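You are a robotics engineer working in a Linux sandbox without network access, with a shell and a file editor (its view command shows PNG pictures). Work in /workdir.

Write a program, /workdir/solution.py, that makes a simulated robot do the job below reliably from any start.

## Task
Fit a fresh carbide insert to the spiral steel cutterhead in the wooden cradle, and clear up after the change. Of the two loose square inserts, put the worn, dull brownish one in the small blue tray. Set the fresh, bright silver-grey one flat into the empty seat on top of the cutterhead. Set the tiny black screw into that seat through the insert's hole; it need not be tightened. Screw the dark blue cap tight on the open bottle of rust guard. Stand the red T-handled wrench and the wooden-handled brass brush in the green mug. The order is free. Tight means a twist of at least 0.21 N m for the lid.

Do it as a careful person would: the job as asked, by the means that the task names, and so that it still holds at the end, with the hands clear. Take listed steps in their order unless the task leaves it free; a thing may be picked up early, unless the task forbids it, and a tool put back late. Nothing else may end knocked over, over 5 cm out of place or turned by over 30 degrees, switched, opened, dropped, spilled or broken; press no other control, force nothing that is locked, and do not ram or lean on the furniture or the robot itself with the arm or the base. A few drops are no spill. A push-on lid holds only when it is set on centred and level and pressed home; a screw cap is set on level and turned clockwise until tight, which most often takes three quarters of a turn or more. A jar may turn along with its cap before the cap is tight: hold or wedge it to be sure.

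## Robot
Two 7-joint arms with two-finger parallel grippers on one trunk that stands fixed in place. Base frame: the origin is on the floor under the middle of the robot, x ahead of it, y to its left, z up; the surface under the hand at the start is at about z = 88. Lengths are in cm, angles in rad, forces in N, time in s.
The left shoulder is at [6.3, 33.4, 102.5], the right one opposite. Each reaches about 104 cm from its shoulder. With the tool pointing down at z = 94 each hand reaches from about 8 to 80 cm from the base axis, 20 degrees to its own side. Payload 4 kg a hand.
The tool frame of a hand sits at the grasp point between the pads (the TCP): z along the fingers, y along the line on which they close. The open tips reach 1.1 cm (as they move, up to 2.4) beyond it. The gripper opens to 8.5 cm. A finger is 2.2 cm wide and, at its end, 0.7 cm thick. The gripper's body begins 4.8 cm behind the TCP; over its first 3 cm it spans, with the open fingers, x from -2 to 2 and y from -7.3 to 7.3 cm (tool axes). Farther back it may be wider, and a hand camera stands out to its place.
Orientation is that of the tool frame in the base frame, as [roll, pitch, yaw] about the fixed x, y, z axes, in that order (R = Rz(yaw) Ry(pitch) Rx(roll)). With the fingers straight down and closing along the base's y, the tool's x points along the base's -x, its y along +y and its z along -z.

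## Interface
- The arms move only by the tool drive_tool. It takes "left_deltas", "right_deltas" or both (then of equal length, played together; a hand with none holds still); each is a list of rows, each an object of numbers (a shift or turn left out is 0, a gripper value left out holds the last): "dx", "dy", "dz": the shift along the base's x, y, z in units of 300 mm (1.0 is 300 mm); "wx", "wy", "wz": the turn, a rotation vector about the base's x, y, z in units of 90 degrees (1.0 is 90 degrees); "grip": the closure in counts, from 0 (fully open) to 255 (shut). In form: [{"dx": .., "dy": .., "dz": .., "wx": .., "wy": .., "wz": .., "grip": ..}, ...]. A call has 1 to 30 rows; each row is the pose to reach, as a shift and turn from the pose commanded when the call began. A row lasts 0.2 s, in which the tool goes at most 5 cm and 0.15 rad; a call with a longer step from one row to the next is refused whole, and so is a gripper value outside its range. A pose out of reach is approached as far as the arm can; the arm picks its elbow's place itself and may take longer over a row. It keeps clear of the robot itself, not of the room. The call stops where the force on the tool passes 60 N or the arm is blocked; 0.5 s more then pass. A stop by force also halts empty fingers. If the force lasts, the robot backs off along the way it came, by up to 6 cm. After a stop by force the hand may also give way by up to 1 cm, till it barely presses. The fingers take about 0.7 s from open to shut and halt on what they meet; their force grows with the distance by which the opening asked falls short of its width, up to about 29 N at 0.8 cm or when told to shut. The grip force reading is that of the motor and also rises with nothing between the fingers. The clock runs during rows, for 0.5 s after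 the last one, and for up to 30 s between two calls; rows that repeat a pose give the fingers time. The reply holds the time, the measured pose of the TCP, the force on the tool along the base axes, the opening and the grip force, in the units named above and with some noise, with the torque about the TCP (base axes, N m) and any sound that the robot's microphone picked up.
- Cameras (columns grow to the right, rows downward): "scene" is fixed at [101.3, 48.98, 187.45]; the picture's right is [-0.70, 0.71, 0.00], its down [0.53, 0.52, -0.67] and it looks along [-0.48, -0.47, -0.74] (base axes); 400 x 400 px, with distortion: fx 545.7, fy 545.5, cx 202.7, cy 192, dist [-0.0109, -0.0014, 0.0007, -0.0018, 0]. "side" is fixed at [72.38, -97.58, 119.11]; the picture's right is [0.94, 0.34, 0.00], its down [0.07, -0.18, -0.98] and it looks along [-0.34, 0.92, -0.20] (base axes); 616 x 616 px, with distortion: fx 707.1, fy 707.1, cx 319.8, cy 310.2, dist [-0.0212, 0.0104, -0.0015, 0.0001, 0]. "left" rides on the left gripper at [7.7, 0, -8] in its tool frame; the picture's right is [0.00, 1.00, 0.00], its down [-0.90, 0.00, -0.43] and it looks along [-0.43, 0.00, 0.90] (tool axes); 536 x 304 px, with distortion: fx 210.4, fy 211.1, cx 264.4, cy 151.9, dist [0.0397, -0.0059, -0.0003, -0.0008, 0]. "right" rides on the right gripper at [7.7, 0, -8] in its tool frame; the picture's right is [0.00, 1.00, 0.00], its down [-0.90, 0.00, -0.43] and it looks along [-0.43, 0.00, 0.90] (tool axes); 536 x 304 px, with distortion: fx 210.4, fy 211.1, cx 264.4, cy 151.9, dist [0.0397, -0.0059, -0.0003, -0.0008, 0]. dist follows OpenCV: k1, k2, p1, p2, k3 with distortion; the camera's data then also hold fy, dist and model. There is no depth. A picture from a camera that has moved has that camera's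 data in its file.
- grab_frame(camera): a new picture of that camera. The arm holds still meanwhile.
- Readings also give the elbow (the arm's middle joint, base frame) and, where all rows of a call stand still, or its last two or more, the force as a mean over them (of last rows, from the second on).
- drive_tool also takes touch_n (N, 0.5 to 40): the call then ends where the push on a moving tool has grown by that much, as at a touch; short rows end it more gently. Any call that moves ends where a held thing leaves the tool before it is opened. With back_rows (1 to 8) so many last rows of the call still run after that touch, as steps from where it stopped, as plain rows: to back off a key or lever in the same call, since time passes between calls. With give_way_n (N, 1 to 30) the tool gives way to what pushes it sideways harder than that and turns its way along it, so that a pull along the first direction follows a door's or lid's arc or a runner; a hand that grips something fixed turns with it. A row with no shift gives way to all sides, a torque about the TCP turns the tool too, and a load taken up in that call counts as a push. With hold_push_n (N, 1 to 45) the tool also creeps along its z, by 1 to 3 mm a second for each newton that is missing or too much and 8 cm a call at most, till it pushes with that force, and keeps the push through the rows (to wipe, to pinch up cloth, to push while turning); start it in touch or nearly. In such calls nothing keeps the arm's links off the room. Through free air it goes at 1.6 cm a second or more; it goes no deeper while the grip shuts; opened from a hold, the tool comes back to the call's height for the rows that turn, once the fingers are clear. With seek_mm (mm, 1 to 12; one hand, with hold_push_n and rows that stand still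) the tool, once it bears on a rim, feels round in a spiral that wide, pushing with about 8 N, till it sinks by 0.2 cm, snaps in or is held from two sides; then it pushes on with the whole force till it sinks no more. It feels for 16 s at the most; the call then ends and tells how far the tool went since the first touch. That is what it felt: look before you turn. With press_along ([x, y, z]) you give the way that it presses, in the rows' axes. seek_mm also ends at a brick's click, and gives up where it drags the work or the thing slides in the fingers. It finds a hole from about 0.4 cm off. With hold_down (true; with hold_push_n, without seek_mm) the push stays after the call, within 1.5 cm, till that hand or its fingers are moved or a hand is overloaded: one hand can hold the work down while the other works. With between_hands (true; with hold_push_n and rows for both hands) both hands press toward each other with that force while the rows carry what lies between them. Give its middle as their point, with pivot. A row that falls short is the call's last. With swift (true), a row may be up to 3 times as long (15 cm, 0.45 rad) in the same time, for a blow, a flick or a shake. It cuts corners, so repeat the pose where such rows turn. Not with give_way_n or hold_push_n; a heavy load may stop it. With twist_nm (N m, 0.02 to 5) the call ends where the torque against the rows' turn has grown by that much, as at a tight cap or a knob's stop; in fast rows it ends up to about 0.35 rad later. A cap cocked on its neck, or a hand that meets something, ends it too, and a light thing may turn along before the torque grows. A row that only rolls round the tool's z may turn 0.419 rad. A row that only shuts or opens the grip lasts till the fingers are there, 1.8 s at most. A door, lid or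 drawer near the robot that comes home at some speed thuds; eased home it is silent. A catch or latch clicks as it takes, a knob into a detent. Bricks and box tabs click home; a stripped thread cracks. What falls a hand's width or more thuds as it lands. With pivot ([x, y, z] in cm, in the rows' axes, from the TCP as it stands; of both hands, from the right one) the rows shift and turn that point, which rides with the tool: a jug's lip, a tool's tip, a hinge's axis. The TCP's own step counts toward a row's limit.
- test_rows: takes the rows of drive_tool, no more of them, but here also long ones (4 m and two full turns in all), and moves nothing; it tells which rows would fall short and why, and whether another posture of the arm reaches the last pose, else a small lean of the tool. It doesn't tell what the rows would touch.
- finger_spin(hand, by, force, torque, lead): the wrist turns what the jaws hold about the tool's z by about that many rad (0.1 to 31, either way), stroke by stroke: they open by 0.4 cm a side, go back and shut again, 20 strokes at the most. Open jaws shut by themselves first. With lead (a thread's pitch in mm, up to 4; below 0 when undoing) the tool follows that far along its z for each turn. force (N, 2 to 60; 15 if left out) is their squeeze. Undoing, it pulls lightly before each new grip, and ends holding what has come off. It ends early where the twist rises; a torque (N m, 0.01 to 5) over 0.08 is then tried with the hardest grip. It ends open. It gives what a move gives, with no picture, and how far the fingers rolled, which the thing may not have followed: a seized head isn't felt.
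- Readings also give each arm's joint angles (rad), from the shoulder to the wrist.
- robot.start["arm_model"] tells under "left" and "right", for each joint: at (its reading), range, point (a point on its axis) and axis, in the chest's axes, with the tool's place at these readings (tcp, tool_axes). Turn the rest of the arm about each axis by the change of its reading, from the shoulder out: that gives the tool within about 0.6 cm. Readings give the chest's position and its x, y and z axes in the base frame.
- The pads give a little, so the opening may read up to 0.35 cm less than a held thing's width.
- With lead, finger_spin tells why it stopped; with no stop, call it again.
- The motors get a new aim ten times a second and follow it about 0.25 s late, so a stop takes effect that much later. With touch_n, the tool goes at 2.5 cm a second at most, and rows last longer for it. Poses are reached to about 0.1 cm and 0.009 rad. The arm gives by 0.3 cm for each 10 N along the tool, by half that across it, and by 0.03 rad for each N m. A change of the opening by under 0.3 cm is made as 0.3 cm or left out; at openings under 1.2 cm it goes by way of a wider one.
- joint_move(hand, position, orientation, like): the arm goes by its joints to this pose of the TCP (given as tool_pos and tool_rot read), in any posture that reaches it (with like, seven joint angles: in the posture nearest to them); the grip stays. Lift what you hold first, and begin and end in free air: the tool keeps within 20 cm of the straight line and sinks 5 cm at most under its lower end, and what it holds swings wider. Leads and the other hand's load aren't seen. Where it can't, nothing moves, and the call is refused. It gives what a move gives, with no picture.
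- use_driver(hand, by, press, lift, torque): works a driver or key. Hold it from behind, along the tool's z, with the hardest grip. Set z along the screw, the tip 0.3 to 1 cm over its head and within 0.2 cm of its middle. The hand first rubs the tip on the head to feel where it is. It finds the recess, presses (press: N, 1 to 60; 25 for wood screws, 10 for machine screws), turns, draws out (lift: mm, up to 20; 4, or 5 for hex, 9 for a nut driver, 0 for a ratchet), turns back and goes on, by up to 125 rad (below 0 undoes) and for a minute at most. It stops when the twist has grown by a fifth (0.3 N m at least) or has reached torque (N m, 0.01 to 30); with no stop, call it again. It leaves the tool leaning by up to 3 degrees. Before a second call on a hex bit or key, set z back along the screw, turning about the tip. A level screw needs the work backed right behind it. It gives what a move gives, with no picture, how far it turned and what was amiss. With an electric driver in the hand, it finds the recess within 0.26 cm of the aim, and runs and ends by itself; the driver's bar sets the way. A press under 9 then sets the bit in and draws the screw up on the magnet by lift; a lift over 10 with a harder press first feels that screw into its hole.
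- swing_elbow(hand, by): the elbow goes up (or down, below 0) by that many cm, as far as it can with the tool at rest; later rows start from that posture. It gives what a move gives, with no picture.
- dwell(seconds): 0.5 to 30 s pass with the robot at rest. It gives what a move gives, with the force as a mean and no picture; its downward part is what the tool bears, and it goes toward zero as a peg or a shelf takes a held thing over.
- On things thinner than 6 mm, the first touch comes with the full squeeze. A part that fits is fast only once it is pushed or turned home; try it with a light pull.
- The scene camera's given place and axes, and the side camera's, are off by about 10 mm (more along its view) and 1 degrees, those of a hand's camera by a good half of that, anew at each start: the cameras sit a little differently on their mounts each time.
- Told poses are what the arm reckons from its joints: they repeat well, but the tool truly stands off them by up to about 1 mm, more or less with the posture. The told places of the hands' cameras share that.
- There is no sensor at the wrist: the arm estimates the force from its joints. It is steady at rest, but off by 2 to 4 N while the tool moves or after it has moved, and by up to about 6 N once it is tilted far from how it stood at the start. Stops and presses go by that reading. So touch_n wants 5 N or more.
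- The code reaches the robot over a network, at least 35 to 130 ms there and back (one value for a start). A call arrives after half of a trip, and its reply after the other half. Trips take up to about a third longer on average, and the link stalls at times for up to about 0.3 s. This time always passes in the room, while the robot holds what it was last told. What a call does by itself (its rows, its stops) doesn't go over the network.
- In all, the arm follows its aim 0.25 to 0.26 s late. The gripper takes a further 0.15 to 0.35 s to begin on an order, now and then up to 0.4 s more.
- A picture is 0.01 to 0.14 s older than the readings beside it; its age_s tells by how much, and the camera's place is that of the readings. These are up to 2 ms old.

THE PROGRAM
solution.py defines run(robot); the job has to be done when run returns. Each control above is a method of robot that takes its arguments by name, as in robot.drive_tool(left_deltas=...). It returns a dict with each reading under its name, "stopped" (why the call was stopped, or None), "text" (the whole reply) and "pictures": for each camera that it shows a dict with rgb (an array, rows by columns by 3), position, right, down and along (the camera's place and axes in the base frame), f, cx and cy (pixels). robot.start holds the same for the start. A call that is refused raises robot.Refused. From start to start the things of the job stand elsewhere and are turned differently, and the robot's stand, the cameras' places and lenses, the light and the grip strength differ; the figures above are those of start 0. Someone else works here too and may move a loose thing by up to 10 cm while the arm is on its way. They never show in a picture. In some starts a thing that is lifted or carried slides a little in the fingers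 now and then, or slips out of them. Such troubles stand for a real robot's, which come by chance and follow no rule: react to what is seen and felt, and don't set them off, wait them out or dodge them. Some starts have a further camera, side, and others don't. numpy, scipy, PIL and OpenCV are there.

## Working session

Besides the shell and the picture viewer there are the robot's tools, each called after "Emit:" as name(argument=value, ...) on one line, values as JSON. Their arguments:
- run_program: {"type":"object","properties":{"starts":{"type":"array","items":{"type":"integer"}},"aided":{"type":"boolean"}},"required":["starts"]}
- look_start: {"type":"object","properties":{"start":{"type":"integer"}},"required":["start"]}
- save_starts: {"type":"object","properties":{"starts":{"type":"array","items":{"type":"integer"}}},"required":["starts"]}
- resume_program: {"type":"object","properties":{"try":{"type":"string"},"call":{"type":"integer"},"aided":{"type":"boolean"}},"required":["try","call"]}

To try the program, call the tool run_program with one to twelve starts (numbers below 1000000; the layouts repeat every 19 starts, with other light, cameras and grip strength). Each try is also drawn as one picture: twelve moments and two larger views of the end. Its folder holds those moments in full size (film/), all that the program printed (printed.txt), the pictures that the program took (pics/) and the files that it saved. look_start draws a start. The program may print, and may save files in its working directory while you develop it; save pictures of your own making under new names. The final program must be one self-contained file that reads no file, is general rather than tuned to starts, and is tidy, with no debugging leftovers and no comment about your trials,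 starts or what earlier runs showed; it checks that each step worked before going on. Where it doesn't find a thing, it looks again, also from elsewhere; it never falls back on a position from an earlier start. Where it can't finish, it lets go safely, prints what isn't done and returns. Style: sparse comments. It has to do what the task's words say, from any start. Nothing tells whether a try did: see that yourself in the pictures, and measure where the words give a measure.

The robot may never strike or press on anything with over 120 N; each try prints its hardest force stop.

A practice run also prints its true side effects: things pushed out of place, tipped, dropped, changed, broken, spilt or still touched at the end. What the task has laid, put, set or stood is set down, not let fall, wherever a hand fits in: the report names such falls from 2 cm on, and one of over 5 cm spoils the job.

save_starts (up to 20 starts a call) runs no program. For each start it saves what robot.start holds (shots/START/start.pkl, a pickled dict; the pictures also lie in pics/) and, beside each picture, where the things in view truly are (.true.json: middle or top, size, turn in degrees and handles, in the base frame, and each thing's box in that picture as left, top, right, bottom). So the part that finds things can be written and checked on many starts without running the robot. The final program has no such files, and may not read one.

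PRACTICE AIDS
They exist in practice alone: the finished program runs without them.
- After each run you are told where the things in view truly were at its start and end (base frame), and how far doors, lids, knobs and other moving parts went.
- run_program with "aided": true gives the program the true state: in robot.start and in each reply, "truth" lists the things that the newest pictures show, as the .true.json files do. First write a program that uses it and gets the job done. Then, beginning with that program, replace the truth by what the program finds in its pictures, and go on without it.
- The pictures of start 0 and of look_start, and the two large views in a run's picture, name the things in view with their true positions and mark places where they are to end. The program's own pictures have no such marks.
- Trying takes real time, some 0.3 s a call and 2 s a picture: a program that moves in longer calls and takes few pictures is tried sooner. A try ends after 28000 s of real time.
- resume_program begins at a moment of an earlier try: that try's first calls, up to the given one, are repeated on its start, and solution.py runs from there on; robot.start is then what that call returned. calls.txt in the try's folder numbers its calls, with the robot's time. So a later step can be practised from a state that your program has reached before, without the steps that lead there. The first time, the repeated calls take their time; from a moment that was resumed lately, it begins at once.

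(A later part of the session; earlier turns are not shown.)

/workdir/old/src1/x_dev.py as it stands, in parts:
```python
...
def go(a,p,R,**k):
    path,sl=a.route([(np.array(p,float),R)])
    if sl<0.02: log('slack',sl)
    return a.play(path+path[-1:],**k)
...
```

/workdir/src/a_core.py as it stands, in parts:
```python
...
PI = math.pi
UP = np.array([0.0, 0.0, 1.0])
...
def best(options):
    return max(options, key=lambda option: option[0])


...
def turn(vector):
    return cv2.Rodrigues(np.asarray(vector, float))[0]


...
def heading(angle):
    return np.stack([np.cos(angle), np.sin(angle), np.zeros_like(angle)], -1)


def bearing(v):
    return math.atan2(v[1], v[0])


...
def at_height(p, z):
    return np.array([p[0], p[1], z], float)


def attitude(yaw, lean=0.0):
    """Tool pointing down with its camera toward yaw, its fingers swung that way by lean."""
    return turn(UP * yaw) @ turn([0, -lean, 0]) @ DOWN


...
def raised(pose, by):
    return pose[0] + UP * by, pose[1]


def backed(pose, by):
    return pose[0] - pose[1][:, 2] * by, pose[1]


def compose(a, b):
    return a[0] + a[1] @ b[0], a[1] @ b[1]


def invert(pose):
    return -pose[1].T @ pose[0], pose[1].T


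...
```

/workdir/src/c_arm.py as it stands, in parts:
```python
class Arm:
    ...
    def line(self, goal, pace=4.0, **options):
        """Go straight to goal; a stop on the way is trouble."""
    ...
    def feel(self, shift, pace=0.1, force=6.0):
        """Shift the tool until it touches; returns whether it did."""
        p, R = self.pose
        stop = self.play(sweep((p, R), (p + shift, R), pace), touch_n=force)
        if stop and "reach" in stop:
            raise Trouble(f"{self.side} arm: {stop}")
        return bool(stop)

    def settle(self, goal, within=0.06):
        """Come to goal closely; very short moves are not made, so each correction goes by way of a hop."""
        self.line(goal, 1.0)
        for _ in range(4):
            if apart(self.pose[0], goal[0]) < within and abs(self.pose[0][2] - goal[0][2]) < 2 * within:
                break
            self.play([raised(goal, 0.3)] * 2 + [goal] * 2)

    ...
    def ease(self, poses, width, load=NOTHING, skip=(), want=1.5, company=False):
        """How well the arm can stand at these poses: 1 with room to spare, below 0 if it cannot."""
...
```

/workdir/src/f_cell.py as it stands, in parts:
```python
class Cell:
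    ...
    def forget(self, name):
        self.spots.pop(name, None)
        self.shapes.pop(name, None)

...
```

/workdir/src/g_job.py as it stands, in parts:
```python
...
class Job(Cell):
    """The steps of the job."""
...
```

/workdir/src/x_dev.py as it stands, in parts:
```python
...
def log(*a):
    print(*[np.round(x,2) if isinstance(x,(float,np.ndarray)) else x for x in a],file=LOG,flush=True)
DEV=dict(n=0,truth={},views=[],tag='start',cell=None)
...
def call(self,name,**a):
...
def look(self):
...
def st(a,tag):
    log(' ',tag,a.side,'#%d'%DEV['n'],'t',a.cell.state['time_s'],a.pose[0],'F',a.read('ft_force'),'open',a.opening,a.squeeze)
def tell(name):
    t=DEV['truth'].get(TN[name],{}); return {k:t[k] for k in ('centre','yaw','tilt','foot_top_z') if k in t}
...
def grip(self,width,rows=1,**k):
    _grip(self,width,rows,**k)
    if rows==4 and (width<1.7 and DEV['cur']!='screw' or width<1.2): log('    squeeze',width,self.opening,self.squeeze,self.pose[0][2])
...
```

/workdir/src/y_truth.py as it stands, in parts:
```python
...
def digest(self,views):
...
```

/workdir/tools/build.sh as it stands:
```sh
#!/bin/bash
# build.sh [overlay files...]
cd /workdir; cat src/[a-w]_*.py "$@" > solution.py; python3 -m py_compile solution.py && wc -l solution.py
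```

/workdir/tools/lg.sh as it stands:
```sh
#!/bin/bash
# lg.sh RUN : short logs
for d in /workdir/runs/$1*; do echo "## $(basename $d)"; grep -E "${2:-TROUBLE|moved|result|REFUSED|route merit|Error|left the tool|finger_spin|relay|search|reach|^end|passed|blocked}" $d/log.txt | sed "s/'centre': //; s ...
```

Emit:
run_program(starts=[5,6,7,8,9,17], aided=true)

```text
start 5: the program ran to its end; ended at 364 s after 195 calls; force stops 0; side effects: none; picture: runs/020_start5/film.png
truly, at the start (base frame, cm): worn carbide insert middle [41.7, -23.2, 88.1], turned 82.0 degrees; insert tray middle [43.5, -13.9, 88.8], turned -86.0 degrees; carbide insert middle [58.0, -17.4, 88.1], turned 152.0 degrees; top insert seat top [52.9, 2.0, 95.2], turned -108.0 degrees; insert screw middle [34.3, -30.5, 88.4], turned 27.0 degrees; rust guard bottle middle [33.7, -40.1, 96.1], turned 55.0 degrees; star wrench middle [72.7, -23.3, 88.9], turned 159.0 degrees; mug top [28.2, 32.4, 88.7], turned -11.0 degrees; brass brush middle [61.1, 1.9, 88.9], turned -87.0 degrees; helical cutterhead middle [52.9, 3.0, 92.3], turned -90.0 degrees; lid middle [30.0, -30.0, 88.8], turned -90.0 degrees; cutterhead cradle middle [52.9, 2.0, 90.3], turned -90.0 degrees; polishing block middle [53.4, -31.0, 89.6], turned -5.0 degrees; walnut panel middle [55.9, -44.0, 88.9], turned -90.0 degrees; mug middle [30.0, 32.1, 92.7], turned -11.0 degrees
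truly, at the end (base frame, cm): worn carbide insert middle [34.6, -17.3, 88.5], turned -86.0 degrees; insert tray middle [34.6, -17.5, 88.8], turned -86.0 degrees; carbide insert middle [52.9, 2.0, 95.4], turned -108.0 degrees; top insert seat top [52.9, 2.0, 95.2], turned -108.0 degrees; insert screw middle [52.9, 2.0, 95.6], turned 75.0 degrees; rust guard bottle middle [33.7, -40.1, 96.1], turned 56.0 degrees; star wrench middle [28.4, 32.9, 94.9], turned 126.0 degrees; mug top [28.2, 32.4, 88.7], turned -11.0 degrees; brass brush middle [29.0, 31.3, 98.7], turned 52.0 degrees; lid middle [33.7, -40.1, 103.8], turned -22.0 degrees; beech blank middle [32.4, -68.0, 90.0], turned -85.0 degrees; wax tin lid middle [45.4, -70.0, 91.6], turned -90.0 degrees; pine board middle [41.5, 69.0, 89.4], turned -90.0 degrees; mug middle [30.0, 32.1, 92.7], turned -11.0 degrees; walnut peg middle [33.5, 84.0, 92.2], slid to 0.0 (shut 0.0, open 2.0); sanding block middle [53.4, -60.0, 89.5], turned -5.0 degrees
truly, parts that move: walnut peg slides from 0 (shut) to 20 (open) mm: 0 at the start, 0 to 0 on the way, 0 at the end
all done

start 6: the program ran to its end; ended at 427 s after 210 calls; force stops 0; side effects: none; picture: runs/020_start6/film.png
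truly, at the start (base frame, cm): worn carbide insert middle [39.3, -25.0, 88.1], turned -77.0 degrees; insert tray middle [37.5, -1.6, 88.8], turned -176.0 degrees; carbide insert middle [38.4, -9.9, 88.1], turned 54.0 degrees; top insert seat top [52.9, 12.0, 95.2], turned -108.0 degrees; insert screw middle [44.9, 1.2, 88.4], turned -106.0 degrees; rust guard bottle middle [43.2, -18.6, 96.1], turned 169.0 degrees; star wrench middle [68.8, -8.9, 88.9], turned -93.0 degrees; mug top [31.4, 28.2, 88.7], turned -21.0 degrees; brass brush middle [61.1, 11.9, 88.9], turned -87.0 degrees; lid middle [30.0, -20.0, 88.8], turned -90.0 degrees; helical cutterhead middle [52.9, 13.0, 92.3], turned -90.0 degrees; mug middle [33.1, 27.5, 92.7], turned -21.0 degrees; cutterhead cradle middle [52.9, 12.0, 90.3], turned -90.0 degrees; polishing block middle [53.4, -21.0, 89.6], turned -5.0 degrees; walnut panel middle [55.9, -34.0, 88.9], turned -90.0 degrees; bench dog middle [68.4, 16.9, 89.1], turned -10.0 degrees
truly, at the end (base frame, cm): worn carbide insert middle [37.5, -1.7, 88.5], turned -41.0 degrees; insert tray middle [37.5, -1.6, 88.8], turned -176.0 degrees; carbide insert middle [53.0, 11.9, 95.4], turned 71.0 degrees; top insert seat top [52.9, 12.0, 95.2], turned -108.0 degrees; insert screw middle [52.9, 12.0, 95.6], turned -40.0 degrees; rust guard bottle middle [43.2, -18.6, 96.1], turned 169.0 degrees; star wrench middle [75.0, -10.6, 88.9], turned -88.0 degrees; mug top [31.4, 28.2, 88.7], turned -21.0 degrees; brass brush middle [31.1, 28.7, 98.7], turned 46.0 degrees; beech blank middle [32.4, -58.0, 90.0], turned -85.0 degrees; wax tin lid middle [45.4, -60.0, 91.6], turned -90.0 degrees; wax tin middle [45.4, -60.0, 89.9], turned -90.0 degrees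; pine board middle [41.5, 79.0, 89.4], turned -90.0 degrees; sanding block middle [53.4, -50.0, 89.5], turned -5.0 degrees; mug middle [33.1, 27.5, 92.7], turned -21.0 degrees; wooden mallet middle [44.4, -76.0, 91.0], turned 2.0 degrees
the wrench slipped out
no place to hand the wrench on
no place to hand the wrench on
not done: wrench

start 7: the program ran to its end; ended at 406 s after 208 calls; force stops 0; side effects: none; picture: runs/020_start7/film.png
truly, at the start (base frame, cm): worn carbide insert middle [41.1, -16.0, 88.1], turned 37.0 degrees; insert tray middle [67.3, -18.7, 88.8], turned -171.0 degrees; carbide insert middle [31.8, -25.5, 88.1], turned 105.0 degrees; top insert seat top [52.9, 12.0, 95.2], turned -108.0 degrees; insert screw middle [27.4, 20.0, 88.4], turned -58.0 degrees; rust guard bottle middle [49.2, -7.0, 96.1], turned -75.0 degrees; star wrench middle [64.0, -9.0, 88.9], turned -90.0 degrees; mug top [26.9, 10.0, 88.7], turned -43.0 degrees; brass brush middle [61.1, 11.9, 88.9], turned -87.0 degrees; mug middle [28.2, 8.8, 92.7], turned -43.0 degrees; lid middle [30.0, -20.0, 88.8], turned -90.0 degrees; polishing block middle [53.4, -21.0, 89.6], turned -5.0 degrees; helical cutterhead middle [52.9, 13.0, 92.3], turned -90.0 degrees; cutterhead cradle middle [52.9, 12.0, 90.3], turned -90.0 degrees; walnut panel middle [55.9, -34.0, 88.9], turned -90.0 degrees; sanding block middle [53.4, -50.0, 89.5], turned -5.0 degrees
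truly, at the end (base frame, cm): worn carbide insert middle [67.3, -18.5, 88.5], turned 144.0 degrees; insert tray middle [67.3, -18.7, 88.8], turned -171.0 degrees; carbide insert middle [52.9, 11.9, 95.4], turned 162.0 degrees; top insert seat top [52.9, 12.0, 95.2], turned -108.0 degrees; insert screw middle [52.9, 12.0, 95.6], turned -108.0 degrees; rust guard bottle middle [49.1, -6.9, 96.1], turned -75.0 degrees; star wrench middle [24.7, 10.3, 94.3], turned -18.0 degrees; mug top [26.9, 10.0, 88.7], turned -43.0 degrees; brass brush middle [26.3, 9.9, 98.6], turned -14.0 degrees; beech blank middle [32.4, -58.0, 90.0], turned -85.0 degrees; wax tin lid middle [45.4, -60.0, 91.6], turned -90.0 degrees; wax tin middle [45.4, -60.0, 89.9], turned -90.0 degrees; pine board middle [41.4, 79.0, 89.4], turned -90.0 degrees; sanding block middle [53.4, -50.0, 89.5], turned -5.0 degrees; wooden mallet middle [44.4, -76.0, 91.0], turned 2.0 degrees; beeswax puck middle [56.4, -62.0, 89.1], turned -90.0 degrees
all done

start 8: the program ran to its end; ended at 375 s after 180 calls; force stops 0; side effects: none; picture: runs/020_start8/film.png
truly, at the start (base frame, cm): worn carbide insert middle [26.6, -34.0, 88.1], turned 68.0 degrees; insert tray middle [67.3, -27.3, 88.8], turned -40.0 degrees; carbide insert middle [40.8, -31.0, 88.1], turned 167.0 degrees; top insert seat top [47.9, 7.0, 95.2], turned -108.0 degrees; insert screw middle [37.0, -9.1, 88.4], turned 65.0 degrees; rust guard bottle middle [28.9, -11.7, 96.1], turned -124.0 degrees; star wrench middle [77.7, -3.2, 88.9], turned -69.0 degrees; mug top [25.3, 2.0, 88.7], turned 80.0 degrees; brass brush middle [56.1, 6.9, 88.9], turned -87.0 degrees; helical cutterhead middle [47.9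, 8.0, 92.3], turned -90.0 degrees; cutterhead cradle middle [47.9, 7.0, 90.3], turned -90.0 degrees; mug middle [25.6, 3.8, 92.7], turned 80.0 degrees; polishing block middle [48.4, -26.0, 89.6], turned -5.0 degrees; bench dog middle [63.4, 11.9, 89.1], turned -10.0 degrees; bench dog middle [64.2, -4.1, 89.1], turned 5.0 degrees; lid middle [25.0, -25.0, 88.8], turned -90.0 degrees
truly, at the end (base frame, cm): worn carbide insert middle [67.3, -27.4, 88.5], turned 50.0 degrees; insert tray middle [67.3, -27.3, 88.8], turned -40.0 degrees; carbide insert middle [47.9, 6.9, 95.4], turned -19.0 degrees; top insert seat top [47.9, 7.0, 95.2], turned -108.0 degrees; rust guard bottle middle [29.0, -11.7, 96.1], turned -125.0 degrees; star wrench middle [25.0, 2.4, 94.9], turned -137.0 degrees; mug top [25.3, 2.0, 88.7], turned 80.0 degrees; brass brush middle [24.1, 1.2, 98.7], turned -45.0 degrees; beech blank middle [27.4, -63.0, 90.0], turned -85.0 degrees; wax tin lid middle [40.4, -65.0, 91.6], turned -90.0 degrees; wax tin middle [40.4, -65.0, 89.9], turned -90.0 degrees; pine board middle [36.5, 74.0, 89.4], turned -90.0 degrees; sanding block middle [48.4, -55.0, 89.5], turned -5.0 degrees; low-angle block plane middle [53.4, 63.5, 90.6], turned -86.0 degrees; beeswax puck middle [51.4, -67.0, 89.1], turned -90.0 degrees; wooden mallet middle [39.4, -81.0, 91.0], turned 2.0 degrees
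all done

start 9: the program ran to its end; ended at 423 s after 223 calls; force stops 0; side effects: none; picture: runs/020_start9/film.png
truly, at the start (base frame, cm): worn carbide insert middle [25.4, -27.8, 88.1], turned 76.0 degrees; insert tray middle [43.6, -7.6, 88.8], turned 96.0 degrees; carbide insert middle [51.4, -9.6, 88.1], turned -1.0 degrees; top insert seat top [52.9, 7.0, 95.2], turned -108.0 degrees; insert screw middle [36.2, -16.3, 88.4], turned -99.0 degrees; rust guard bottle middle [26.1, -34.7, 96.1], turned 32.0 degrees; star wrench middle [70.7, -24.1, 88.9], turned 44.0 degrees; mug top [39.3, 27.3, 88.7], turned 123.0 degrees; brass brush middle [61.1, 6.9, 88.9], turned -87.0 degrees; helical cutterhead middle [52.9, 8.0, 92.3], turned -90.0 degrees; cutterhead cradle middle [52.9, 7.0, 90.3], turned -90.0 degrees; lid middle [30.0, -25.0, 88.8], turned -90.0 degrees; mug middle [38.3, 28.8, 92.7], turned 123.0 degrees; bench dog middle [68.4, 11.9, 89.1], turned -10.0 degrees; bench dog middle [69.2, -4.1, 89.1], turned 5.0 degrees; polishing block middle [53.4, -26.0, 89.6], turned -5.0 degrees
truly, at the end (base frame, cm): worn carbide insert middle [43.6, -7.7, 88.5], turned 96.0 degrees; insert tray middle [43.6, -7.6, 88.8], turned 96.0 degrees; carbide insert middle [53.0, 6.9, 95.4], turned 162.0 degrees; top insert seat top [52.9, 7.0, 95.2], turned -108.0 degrees; rust guard bottle middle [26.1, -34.7, 96.1], turned 32.0 degrees; star wrench middle [39.8, 27.6, 94.9], turned 159.0 degrees; mug top [39.3, 27.3, 88.7], turned 123.0 degrees; brass brush middle [37.9, 27.9, 98.7], turned -3.0 degrees; lid middle [26.1, -34.7, 103.9], turned 69.0 degrees; beech blank middle [32.4, -63.0, 90.0], turned -85.0 degrees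; wax tin lid middle [45.4, -65.0, 91.6], turned -90.0 degrees; wax tin middle [45.4, -65.0, 89.9], turned -90.0 degrees; pine board middle [41.5, 74.0, 89.4], turned -90.0 degrees; sanding block middle [53.4, -55.0, 89.5], turned -5.0 degrees; low-angle block plane middle [58.4, 63.5, 90.6], turned -86.0 degrees; mug middle [38.3, 28.8, 92.7], turned 123.0 degrees
all done

start 17: the program ran to its end; ended at 427 s after 218 calls; force stops 0; side effects: none; picture: runs/020_start17/film.png
truly, at the start (base frame, cm): worn carbide insert middle [39.5, 3.2, 88.1], turned 137.0 degrees; insert tray middle [48.6, -11.0, 88.8], turned 66.0 degrees; carbide insert middle [52.3, -31.6, 88.1], turned -131.0 degrees; top insert seat top [57.9, 12.0, 95.2], turned -108.0 degrees; insert screw middle [29.6, 13.8, 88.4], turned -162.0 degrees; rust guard bottle middle [39.6, -33.2, 96.1], turned -13.0 degrees; star wrench middle [78.6, -17.7, 88.9], turned 146.0 degrees; mug top [32.1, 26.1, 88.7], turned 99.0 degrees; brass brush middle [66.1, 11.9, 88.9], turned -87.0 degrees; lid middle [35.0, -20.0, 88.8], turned -90.0 degrees; mug middle [31.8, 27.9, 92.7], turned 99.0 degrees; polishing block middle [58.4, -21.0, 89.6], turned -5.0 degrees; helical cutterhead middle [57.9, 13.0, 92.3], turned -90.0 degrees; walnut panel middle [60.9, -34.0, 88.9], turned -90.0 degrees; cutterhead cradle middle [57.9, 12.0, 90.3], turned -90.0 degrees; sanding block middle [58.4, -50.0, 89.5], turned -5.0 degrees
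truly, at the end (base frame, cm): worn carbide insert middle [48.6, -11.0, 88.5], turned -114.0 degrees; insert tray middle [48.6, -11.0, 88.8], turned 66.0 degrees; carbide insert middle [58.0, 12.0, 95.4], turned -18.0 degrees; top insert seat top [57.9, 12.0, 95.2], turned -108.0 degrees; insert screw middle [57.9, 12.0, 95.6], turned 72.0 degrees; rust guard bottle middle [39.5, -33.2, 96.1], turned -14.0 degrees; star wrench middle [31.7, 24.6, 94.3], turned 14.0 degrees; mug top [32.1, 26.1, 88.7], turned 99.0 degrees; brass brush middle [33.6, 27.1, 98.7], turned -157.0 degrees; lid middle [39.5, -33.2, 103.8], turned -45.0 degrees; beech blank middle [37.4, -58.0, 90.0], turned -85.0 degrees; wax tin lid middle [50.4, -60.0, 91.6], turned -90.0 degrees; wax tin middle [50.4, -60.0, 89.9], turned -90.0 degrees; pine board middle [46.5, 79.0, 89.4], turned -90.0 degrees; mug middle [31.8, 27.9, 92.7], turned 99.0 degrees; sanding block middle [58.4, -50.0, 89.5], turned -5.0 degrees
all done
```

```bash
cd /workdir; tools/lg.sh 020 "TROUBLE|moved|result (wr|br)|REFUSED|route merit|Error|relay|search|reach|passed|blocked" 150 | grep -v "reach'\]"; grep -A32 "step wrench" runs/020_start6/log.txt | cut -c1-200 | head -24; grep -B6 -A3 "moved insert tray" runs/020_start5/log.txt | cut -c1-150; for s in 5 6 7 8 9 17; do grep "squeeze" runs/020_start$s/log.txt | awk '/squeezed/{printf "\n"} /squeeze /{printf "%s:%s/%s ", $2,$3,$4}'; done
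```

```text
## 020_start17
  relay [ 42.   -24.    88.25] -131.0 cpu 0.67
  relay [ 69.   -24.    88.97] 90.0 cpu 2.87
   result wrench {[31.8, 24.7, 94.3], yaw: 13.0, tilt: 69, z: [87.4, 101.2]}
   result brush {[33.6, 27.1, 98.7], yaw: -157.0, tilt: 90, z: [88.7, 108.7]}
## 020_start5
   !! moved insert tray [43.5, -13.9, 88.8] -> [34.7, -17.5, 88.8] yaw -86.0 -86.0 tilt 0
  relay [ 69.   -30.    88.97] 90.0 cpu 2.79
   result wrench {[28.4, 32.9, 94.9], yaw: 126.0, tilt: 46, z: [89.8, 99.9]}
  route merit left -1.84 [ 25.1  38.1 106.8] yaw -56 lean 69 -> [ 20.1  32.5 116.6] yaw 0 lean 26
   result brush {[29.0, 31.3, 98.7], yaw: 52.0, tilt: 90, z: [88.7, 108.7]}
## 020_start6
  route merit left -0.02 [60.3 20.  94. ] yaw 95 lean 21 -> [ 30.1  31.6 119. ] yaw -56 lean 76
  route merit left -0.68 [ 26.2  37.3 108.7] yaw -56 lean 76 -> [ 24.4  32.2 116.6] yaw -30 lean 26
   result brush {[31.1, 28.7, 98.7], yaw: 46.0, tilt: 90, z: [88.7, 108.7]}
  search wrench {[75.0, -10.7, 88.9], yaw: -88.0, tilt: 1, z: [87.8, 90.0]}
  TROUBLE in relay_spot no place to hand the wrench on
  TROUBLE in relay_spot no place to hand the wrench on
## 020_start7
  relay [ 69.   -12.    88.97] 180.0 cpu 2.94
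   result wrench {[26.1, 10.0, 95.0], yaw: -22.0, tilt: 57, z: [88.4, 101.7]}
   !! moved star wrench [26.1, 10.0, 95.0] -> [25.4, 9.9, 94.3] yaw -22.0 -18.0 tilt 63
   !! moved star wrench [25.3, 9.9, 94.3] -> [25.1, 10.2, 94.3] yaw -18.0 -17.0 tilt 60
   !! moved star wrench [25.0, 10.2, 94.3] -> [24.7, 10.3, 94.3] yaw -17.0 -18.0 tilt 58
   result brush {[26.3, 9.9, 98.6], yaw: -14.0, tilt: 82, z: [88.5, 108.7]}
## 020_start8
   result wrench {[25.0, 2.3, 94.9], yaw: -139.0, tilt: 45, z: [89.9, 99.9]}
   result brush {[24.1, 1.2, 98.7], yaw: -45.0, tilt: 90, z: [88.7, 108.7]}
## 020_start9
  relay [ 30.   -24.    88.25] 76.0 cpu 0.51
  relay [ 66.   -21.    88.97] 135.0 cpu 2.71
   result wrench {[39.7, 27.6, 94.9], yaw: 158.0, tilt: 46, z: [89.8, 99.9]}
  route merit left -0.11 [60.5 12.1 94. ] yaw 95 lean 21 -> [ 37.6  30.7 116.1] yaw -80 lean 75
   result brush {[37.9, 27.9, 98.7], yaw: -3.0, tilt: 90, z: [88.7, 108.7]}
== step wrench #135 t 243.3
  reset left [-0.19  0.21  0.01  1.    0.    1.94  0.  ]
  plan wrench right 1.04 True [65.8 -8.5 90.9] yaw -1 lean 33 cpu 0.24
  in hand wrench off [-0.05  0.11  0.07] tilt 1 open 0.57
  took right #147 t 263.6 [65.76 -8.42 93.88] F [-4.3  1.1  1.7] open 0.57 26.6
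  in hand wrench off [-0.05  0.11  0.07] tilt 1 open 0.57
   # 149 drive_tool 265.6 ['stopped in row 6 (right hand): the held thing left the tool; the commanded pose is now the measured one']
  in hand wrench off [-3.51 -1.11 17.43] tilt 1 open 0.0
== step brush #152 t 268.1
  plan brush left 0.12 True [60.4 20.  91. ] yaw 95 lean 21 cpu 0.94
  in hand brush off [-0.07 -0.03 -0.04] tilt 80 open 1.2
  took left #162 t 284.8 [60.34 20.   94.05] F [ 0.2  0.  -2. ] open 1.2 28.6
  in hand brush off [-0.07 -0.03 -0.04] tilt 80 open 1.2
  route merit left -0.02 [60.3 20.  94. ] yaw 95 lean 21 -> [ 30.1  31.6 119. ] yaw -56 lean 76
  in hand brush off [-0.12 -0.02 -0.07] tilt 90 open 1.2
   # 168 drive_tool 300.9 ['stopped in row 29 (left hand): touch']
  feel True left #168 t 300.9 [ 30.11  31.65 106.81] F [ 4.5 -3.1 -1.7] open 1.2 29.0
  route merit left -0.68 [ 26.2  37.3 108.7] yaw -56 lean 76 -> [ 24.4  32.2 116.6] yaw -30 lean 26
  reset left [-0.22  0.21 -0.02  1.   -0.    1.94  0.  ]
   result brush {'centre': [31.1, 28.7, 98.7], 'yaw': 46.0, 'tilt': 90, 'foot_top_z': [88.7, 108.7]}
== step wrench #175 t 317.9
  search wrench {'centre': [75.0, -10.7, 88.9], 'yaw': -88.0, 'tilt': 1, 'foot_top_z': [87.8, 90.0]}
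  plan wrench right -0.45 False [ 72.1 -10.8  90.7] yaw 2 lean 32 cpu 0.35
  in hand wrench off [-0.09  0.02  0.  ] tilt 1 open 0.51
   # 74 drive_tool 158.4 ['stopped in row 10 (right hand): touch']
  feel True right #74 t 158.4 [ 41.73 -23.18  90.4 ] F [-2.3  0.3  2.3] open 2.31 0.1
    squeeze 1.42 1.49 6.3 90.42
  squeezed right #76 t 161.8 [ 41.76 -23.16  90.42] F [-2.4  0.2  4.9] open 1.49 6.3
  in hand worn [-0.09 -0.12  2.34] tilt 0 open 1.49 6.1
  took right #78 t 163.7 [ 41.63 -23.23  93.24] F [-2.1 -0.8 -3. ] open 1.49 6.1
   !! moved insert tray [43.5, -13.9, 88.8] -> [34.7, -17.5, 88.8] yaw -86.0 -86.0 tilt 0
  in hand worn [-0.19  0.11  2.32] tilt 0 open 1.49 6.7
   # 85 drive_tool 175.8 ['stopped in row 11 (right hand): touch']
  feel True right #85 t 175.8 [ 34.73 -17.5   90.83] F [-1.6  0.9  2.3] open 1.49 6.0
1.42:1.49/6.3 
1.42:1.49/4.3 
0.9:0.96/0.0 0.88:0.96/0.3 0.86:0.96/1.0 
1.42:1.47/2.3 1.4:1.47/3.2 
1.42:1.47/5.2 
0.9:0.96/0.1 0.88:0.93/0.8 0.86:0.93/1.5 
1.42:1.48/10.0 
1.42:1.48/2.1 1.4:1.48/2.5 1.38:1.48/24.9 1.4:1.48/3.1 
0.9:0.95/0.4 0.88:0.95/1.6 
1.42:1.47/1.8 1.4:1.47/3.8 
1.42:1.47/3.0 1.4:1.47/4.0 
0.9:0.97/2.5 
1.42:1.48/5.7 
1.42:1.48/27.1 1.44:1.52/9.7 
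1.42:1.48/2.5 1.4:1.48/4.9 
0.9:0.96/0.1 0.88:0.96/0.6 0.86:0.96/0.9 
1.42:1.29/2.1 1.4:1.48/3.1 
1.42:1.48/6.7 
1.42:1.48/10.1 
0.9:0.95/0.1 0.88:0.95/1.7 
```

```bash
cd /workdir; grep -n "step brush\|result wrench\|feel True right" runs/020_start8/log.txt | tail -4 | cut -c1-150; cat > src/z_exp.py <<'E'
def resumed(robot):
    start=dict(robot.start)
    start['pictures']={s:robot.grab_frame(camera=s)['pictures'][s] for s in ('left','right')}
    r=robot.dwell(seconds=0.5); start.update({k:v for k,v in r.items() if k!='pictures'})
    class W:
        Refused=robot.Refused
        def __getattr__(s,k): return getattr(robot,k)
    w=W(); w.start=start
    j=Job(w); j.call('grab_frame',camera='scene')
    for a in j.arms: a.look()
    j.digest(None); return j
def _run(robot):
    j=resumed(robot); DEV['cur']='wrench'
    a=j.arms[0]; m=j.spots['mug'].p
    j.forget('wrench')
    a.grip(3.6)
    for lean in (0.12,0.2,0.28,0.36,0.45):
        a.look(); t=DEV['truth']['star wrench']; c=np.array(t['centre'])
        out=heading(math.radians(t['yaw'])-PI/2); l=math.radians(90-t['tilt']); d=UP*math.cos(l)+out*math.sin(l)
        h=c+5*d; tip=c-6*d
        log('state',tell('wrench'),'tip radial',float((tip-m)@out),'handle',float((h-m)@out),h[2])
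        R=best((a.ease([(h+UP*1.7,attitude(y))],3.6),attitude(y)) for y in (bearing(out)+PI/2,bearing(out)-PI/2))[1]
        R=turn(np.cross(UP,out)*l*0.5)@R
        pose=h-R[:,2]*1.75,R
        a.go(backed(pose,4)); a.settle(pose,0.1); a.grip(0); st(a,'grip'); a.look(); log(tell('wrench'))
        a.line(raised(pose,1.5),0.5); a.look(); t=DEV['truth']['star wrench']; c=np.array(t['centre'])
        out=heading(math.radians(t['yaw'])-PI/2); l=math.radians(90-t['tilt']); d=UP*math.cos(l)+out*math.sin(l)
        side=np.cross(UP,out)
        fr=(c-6*d,np.array([d,side,np.cross(d,side)]).T); grip=compose(invert(fr),a.pose)
        d=UP*math.cos(lean)+out*math.sin(lean)
        goal=compose((at_height(m+out*(3.12-8.8*math.tan(lean)),88.75),np.array([d,side,np.cross(d,side)]).T),grip)
        a.line(raised(goal,1.0),0.5); a.feel(-UP*1.6); a.look(); log('held',math.degrees(lean),tell('wrench'))
        a.line(raised(a.pose,0.12),0.5)
        a.grip(2.4); a.look(); log('open a bit',tell('wrench'))
        a.grip(3.6); a.line(backed(goal,4),0.7); j.call('dwell',seconds=8); a.look(); log('released',tell('wrench'))
E
tools/build.sh src/x_dev.py src/y_truth.py src/z_exp.py
```

```text
39:  feel True right #110 t 239.3 [48.    6.82 97.83] F [-0.5  0.8  2.4] open 1.47 3.5
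58:  feel True right #151 t 313.7 [25.07  2.23 97.68] F [-0.6  1.   1.6] open 0.53 35.8
60:   result wrench {'centre': [25.0, 2.3, 94.9], 'yaw': -139.0, 'tilt': 45, 'foot_top_z': [89.9, 99.9]}
61:== step brush #156 t 321.2
1202 solution.py
```

Emit:
resume_program(try="020_start8", call=156, aided=true)

```text
start 8: the program ran to its end; ended at 454 s after 93 calls; force stops 0; side effects: none; picture: runs/021_start8/film.png
truly, at the start (base frame, cm): worn carbide insert middle [26.6, -34.0, 88.1], turned 68.0 degrees; insert tray middle [67.3, -27.3, 88.8], turned -40.0 degrees; carbide insert middle [40.8, -31.0, 88.1], turned 167.0 degrees; top insert seat top [47.9, 7.0, 95.2], turned -108.0 degrees; insert screw middle [37.0, -9.1, 88.4], turned 65.0 degrees; rust guard bottle middle [28.9, -11.7, 96.1], turned -124.0 degrees; star wrench middle [77.7, -3.2, 88.9], turned -69.0 degrees; mug top [25.3, 2.0, 88.7], turned 80.0 degrees; brass brush middle [56.1, 6.9, 88.9], turned -87.0 degrees; helical cutterhead middle [47.9, 8.0, 92.3], turned -90.0 degrees; cutterhead cradle middle [47.9, 7.0, 90.3], turned -90.0 degrees; mug middle [25.6, 3.8, 92.7], turned 80.0 degrees; polishing block middle [48.4, -26.0, 89.6], turned -5.0 degrees; bench dog middle [63.4, 11.9, 89.1], turned -10.0 degrees; bench dog middle [64.2, -4.1, 89.1], turned 5.0 degrees; lid middle [25.0, -25.0, 88.8], turned -90.0 degrees
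truly, at the end (base frame, cm): worn carbide insert middle [67.3, -27.4, 88.5], turned 50.0 degrees; insert tray middle [67.3, -27.3, 88.8], turned -40.0 degrees; carbide insert middle [47.9, 6.9, 95.4], turned -19.0 degrees; top insert seat top [47.9, 7.0, 95.2], turned -108.0 degrees; insert screw middle [47.9, 7.0, 95.6], turned -107.0 degrees; rust guard bottle middle [29.0, -11.7, 96.1], turned -125.0 degrees; star wrench middle [25.0, 2.3, 94.9], turned -141.0 degrees; mug top [25.3, 2.0, 88.7], turned 80.0 degrees; brass brush middle [56.1, 6.9, 88.9], turned -87.0 degrees; mug middle [25.6, 3.8, 92.7], turned 80.0 degrees; lid middle [29.0, -11.7, 103.8], turned 170.0 degrees; helical cutterhead middle [47.9, 8.0, 92.3], turned -90.0 degrees; cutterhead cradle middle [47.9, 7.0, 90.3], turned -90.0 degrees; pine board middle [36.5, 74.0, 89.4], turned -90.0 degrees; low-angle block plane middle [53.4, 63.5, 90.6], turned -86.0 degrees; waterstone middle [47.4, 36.0, 89.8], turned -90.0 degrees
```

```bash
cd /workdir; grep -v "moved\|touch'" runs/021_start8/log.txt | sed "s/'//g; s/centre: //; s/foot_top_z/z/" | cut -c1-150
```

```text
state {[25.0, 2.3, 94.9], yaw: -139.0, tilt: 45, z: [89.9, 99.9]} tip radial -3.8 handle 3.97 98.44
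  grip right #8 t 330.8 [ 22.2    5.46 100.05] F [-0.6 -0.2  1.7] open 2.05 38.0
{[24.9, 2.3, 94.9], yaw: -139.0, tilt: 45, z: [89.9, 99.9]}
  feel True right #13 t 337.8 [ 23.43   4.18 101.36] F [-0.5  0.4  2.3] open 2.05 37.5
held 6.88 {[23.5, 4.2, 94.7], yaw: -139.0, tilt: 83, z: [88.6, 100.9]}
open a bit {[23.5, 4.1, 94.7], yaw: -140.0, tilt: 82, z: [88.6, 100.9]}
released {[23.5, 4.1, 94.7], yaw: -140.0, tilt: 82, z: [88.6, 100.9]}
state {[23.5, 4.1, 94.7], yaw: -140.0, tilt: 82, z: [88.6, 100.9]} tip radial 1.95 handle 3.48 99.65
  grip right #25 t 356.9 [ 22.95   4.73 101.36] F [-1.1  0.4  1.3] open 1.96 37.1
{[23.5, 4.1, 94.7], yaw: -139.0, tilt: 81, z: [88.6, 100.9]}
  feel True right #30 t 363.4 [ 22.77   4.71 101.31] F [-0.4  0.1  1.4] open 1.96 38.1
held 11.46 {[23.6, 3.9, 94.7], yaw: -140.0, tilt: 78, z: [88.5, 100.9]}
open a bit {[23.6, 4.0, 94.7], yaw: -140.0, tilt: 79, z: [88.5, 101.0]}
released {[23.6, 4.0, 94.7], yaw: -140.0, tilt: 79, z: [88.5, 101.0]}
state {[23.6, 4.0, 94.7], yaw: -140.0, tilt: 79, z: [88.5, 101.0]} tip radial 1.5 handle 3.59 99.61
  grip right #42 t 382.4 [ 22.88   4.87 101.38] F [ 0.  -0.3  2.3] open 1.96 38.0
{[23.6, 4.0, 94.7], yaw: -140.0, tilt: 79, z: [88.5, 101.0]}
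  feel True right #47 t 388.5 [ 22.82   5.05 101.2 ] F [-0.6  0.   2.3] open 1.96 37.7
held 16.04 {[23.8, 3.7, 94.7], yaw: -139.0, tilt: 74, z: [88.5, 100.9]}
open a bit {[23.8, 3.8, 94.7], yaw: -139.0, tilt: 75, z: [88.5, 100.9]}
released {[23.8, 3.8, 94.7], yaw: -139.0, tilt: 75, z: [88.5, 100.9]}
state {[23.8, 3.8, 94.7], yaw: -139.0, tilt: 75, z: [88.5, 100.9]} tip radial 0.8 handle 3.65 99.53
  grip right #59 t 407.1 [ 22.84   4.95 101.25] F [-1.8  0.   0.7] open 2.0 38.5
{[23.8, 3.8, 94.7], yaw: -139.0, tilt: 75, z: [88.5, 100.9]}
  feel True right #64 t 413.3 [ 22.64   5.   101.01] F [-0.5  0.3  2.4] open 2.0 38.2
held 20.63 {[24.0, 3.5, 94.6], yaw: -139.0, tilt: 70, z: [88.5, 100.8]}
open a bit {[24.7, 2.4, 94.5], yaw: -140.0, tilt: 52, z: [89.1, 99.9]}
released {[24.9, 2.2, 94.9], yaw: -140.0, tilt: 46, z: [89.8, 99.9]}
state {[24.9, 2.2, 94.9], yaw: -140.0, tilt: 46, z: [89.8, 99.9]} tip radial -3.74 handle 3.9 98.5
  grip right #77 t 433.5 [ 22.26   5.4  100.15] F [-1.2 -0.1  1. ] open 2.05 37.8
{[24.8, 2.2, 94.8], yaw: -140.0, tilt: 46, z: [89.8, 99.9]}
  feel True right #82 t 439.5 [ 22.85   4.92 100.76] F [-0.6  0.6  1.5] open 2.05 37.5
held 25.78 {[24.3, 3.1, 94.4], yaw: -140.0, tilt: 64, z: [88.6, 100.3]}
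open a bit {[25.0, 2.3, 94.9], yaw: -141.0, tilt: 46, z: [89.8, 99.9]}
released {[25.0, 2.3, 94.9], yaw: -141.0, tilt: 46, z: [89.8, 99.9]}
end # 90 t 454.2 cpu 1.31 views 32
```

```bash
cd /workdir; cat > tools/inh.py <<'E'
import sys,glob,re
for r in sys.argv[1:]:
  for f in sorted(glob.glob(f'/workdir/runs/{r}*/log.txt')):
    o=[];last=None
    for l in open(f):
        m=re.match(r'\s*in hand (\w+) (?:off )?\[(.*?)\] tilt (\d+)',l)
        if m:
            v=[float(x) for x in m[2].split()]
            if last and last[0]==m[1] and max(abs(a-b) for a,b in zip(v,last[1]))>0.22: o.append(f'{m[1]} {last[1]}->{v} tilt {m[3]}')
            last=(m[1],v)
    print(f.split('/')[-2],o)
E
python3 tools/inh.py 018 019 020
```

```text
018_start0 []
019_start1 ['wrench [-0.11, -0.14, 0.02]->[-0.38, 0.18, -0.01] tilt 79']
019_start2 []
019_start3 []
019_start4 []
019_start5 []
019_start6 []
020_start17 ['fresh [-0.99, 0.03, 2.39]->[-0.07, 0.03, 2.35] tilt 1']
020_start5 ['worn [-0.09, -0.12, 2.34]->[-0.19, 0.11, 2.32] tilt 0', 'wrench [0.05, -0.01, 0.02]->[-0.21, -0.07, -0.03] tilt 84', 'brush [0.14, -0.06, 0.03]->[0.2, -0.07, -0.24] tilt 90']
020_start6 ['wrench [-0.05, 0.11, 0.07]->[-3.51, -1.11, 17.43] tilt 1']
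020_start7 []
020_start8 []
020_start9 ['worn [0.89, 0.0, 2.35]->[-0.13, -0.01, 2.23] tilt 0']
```

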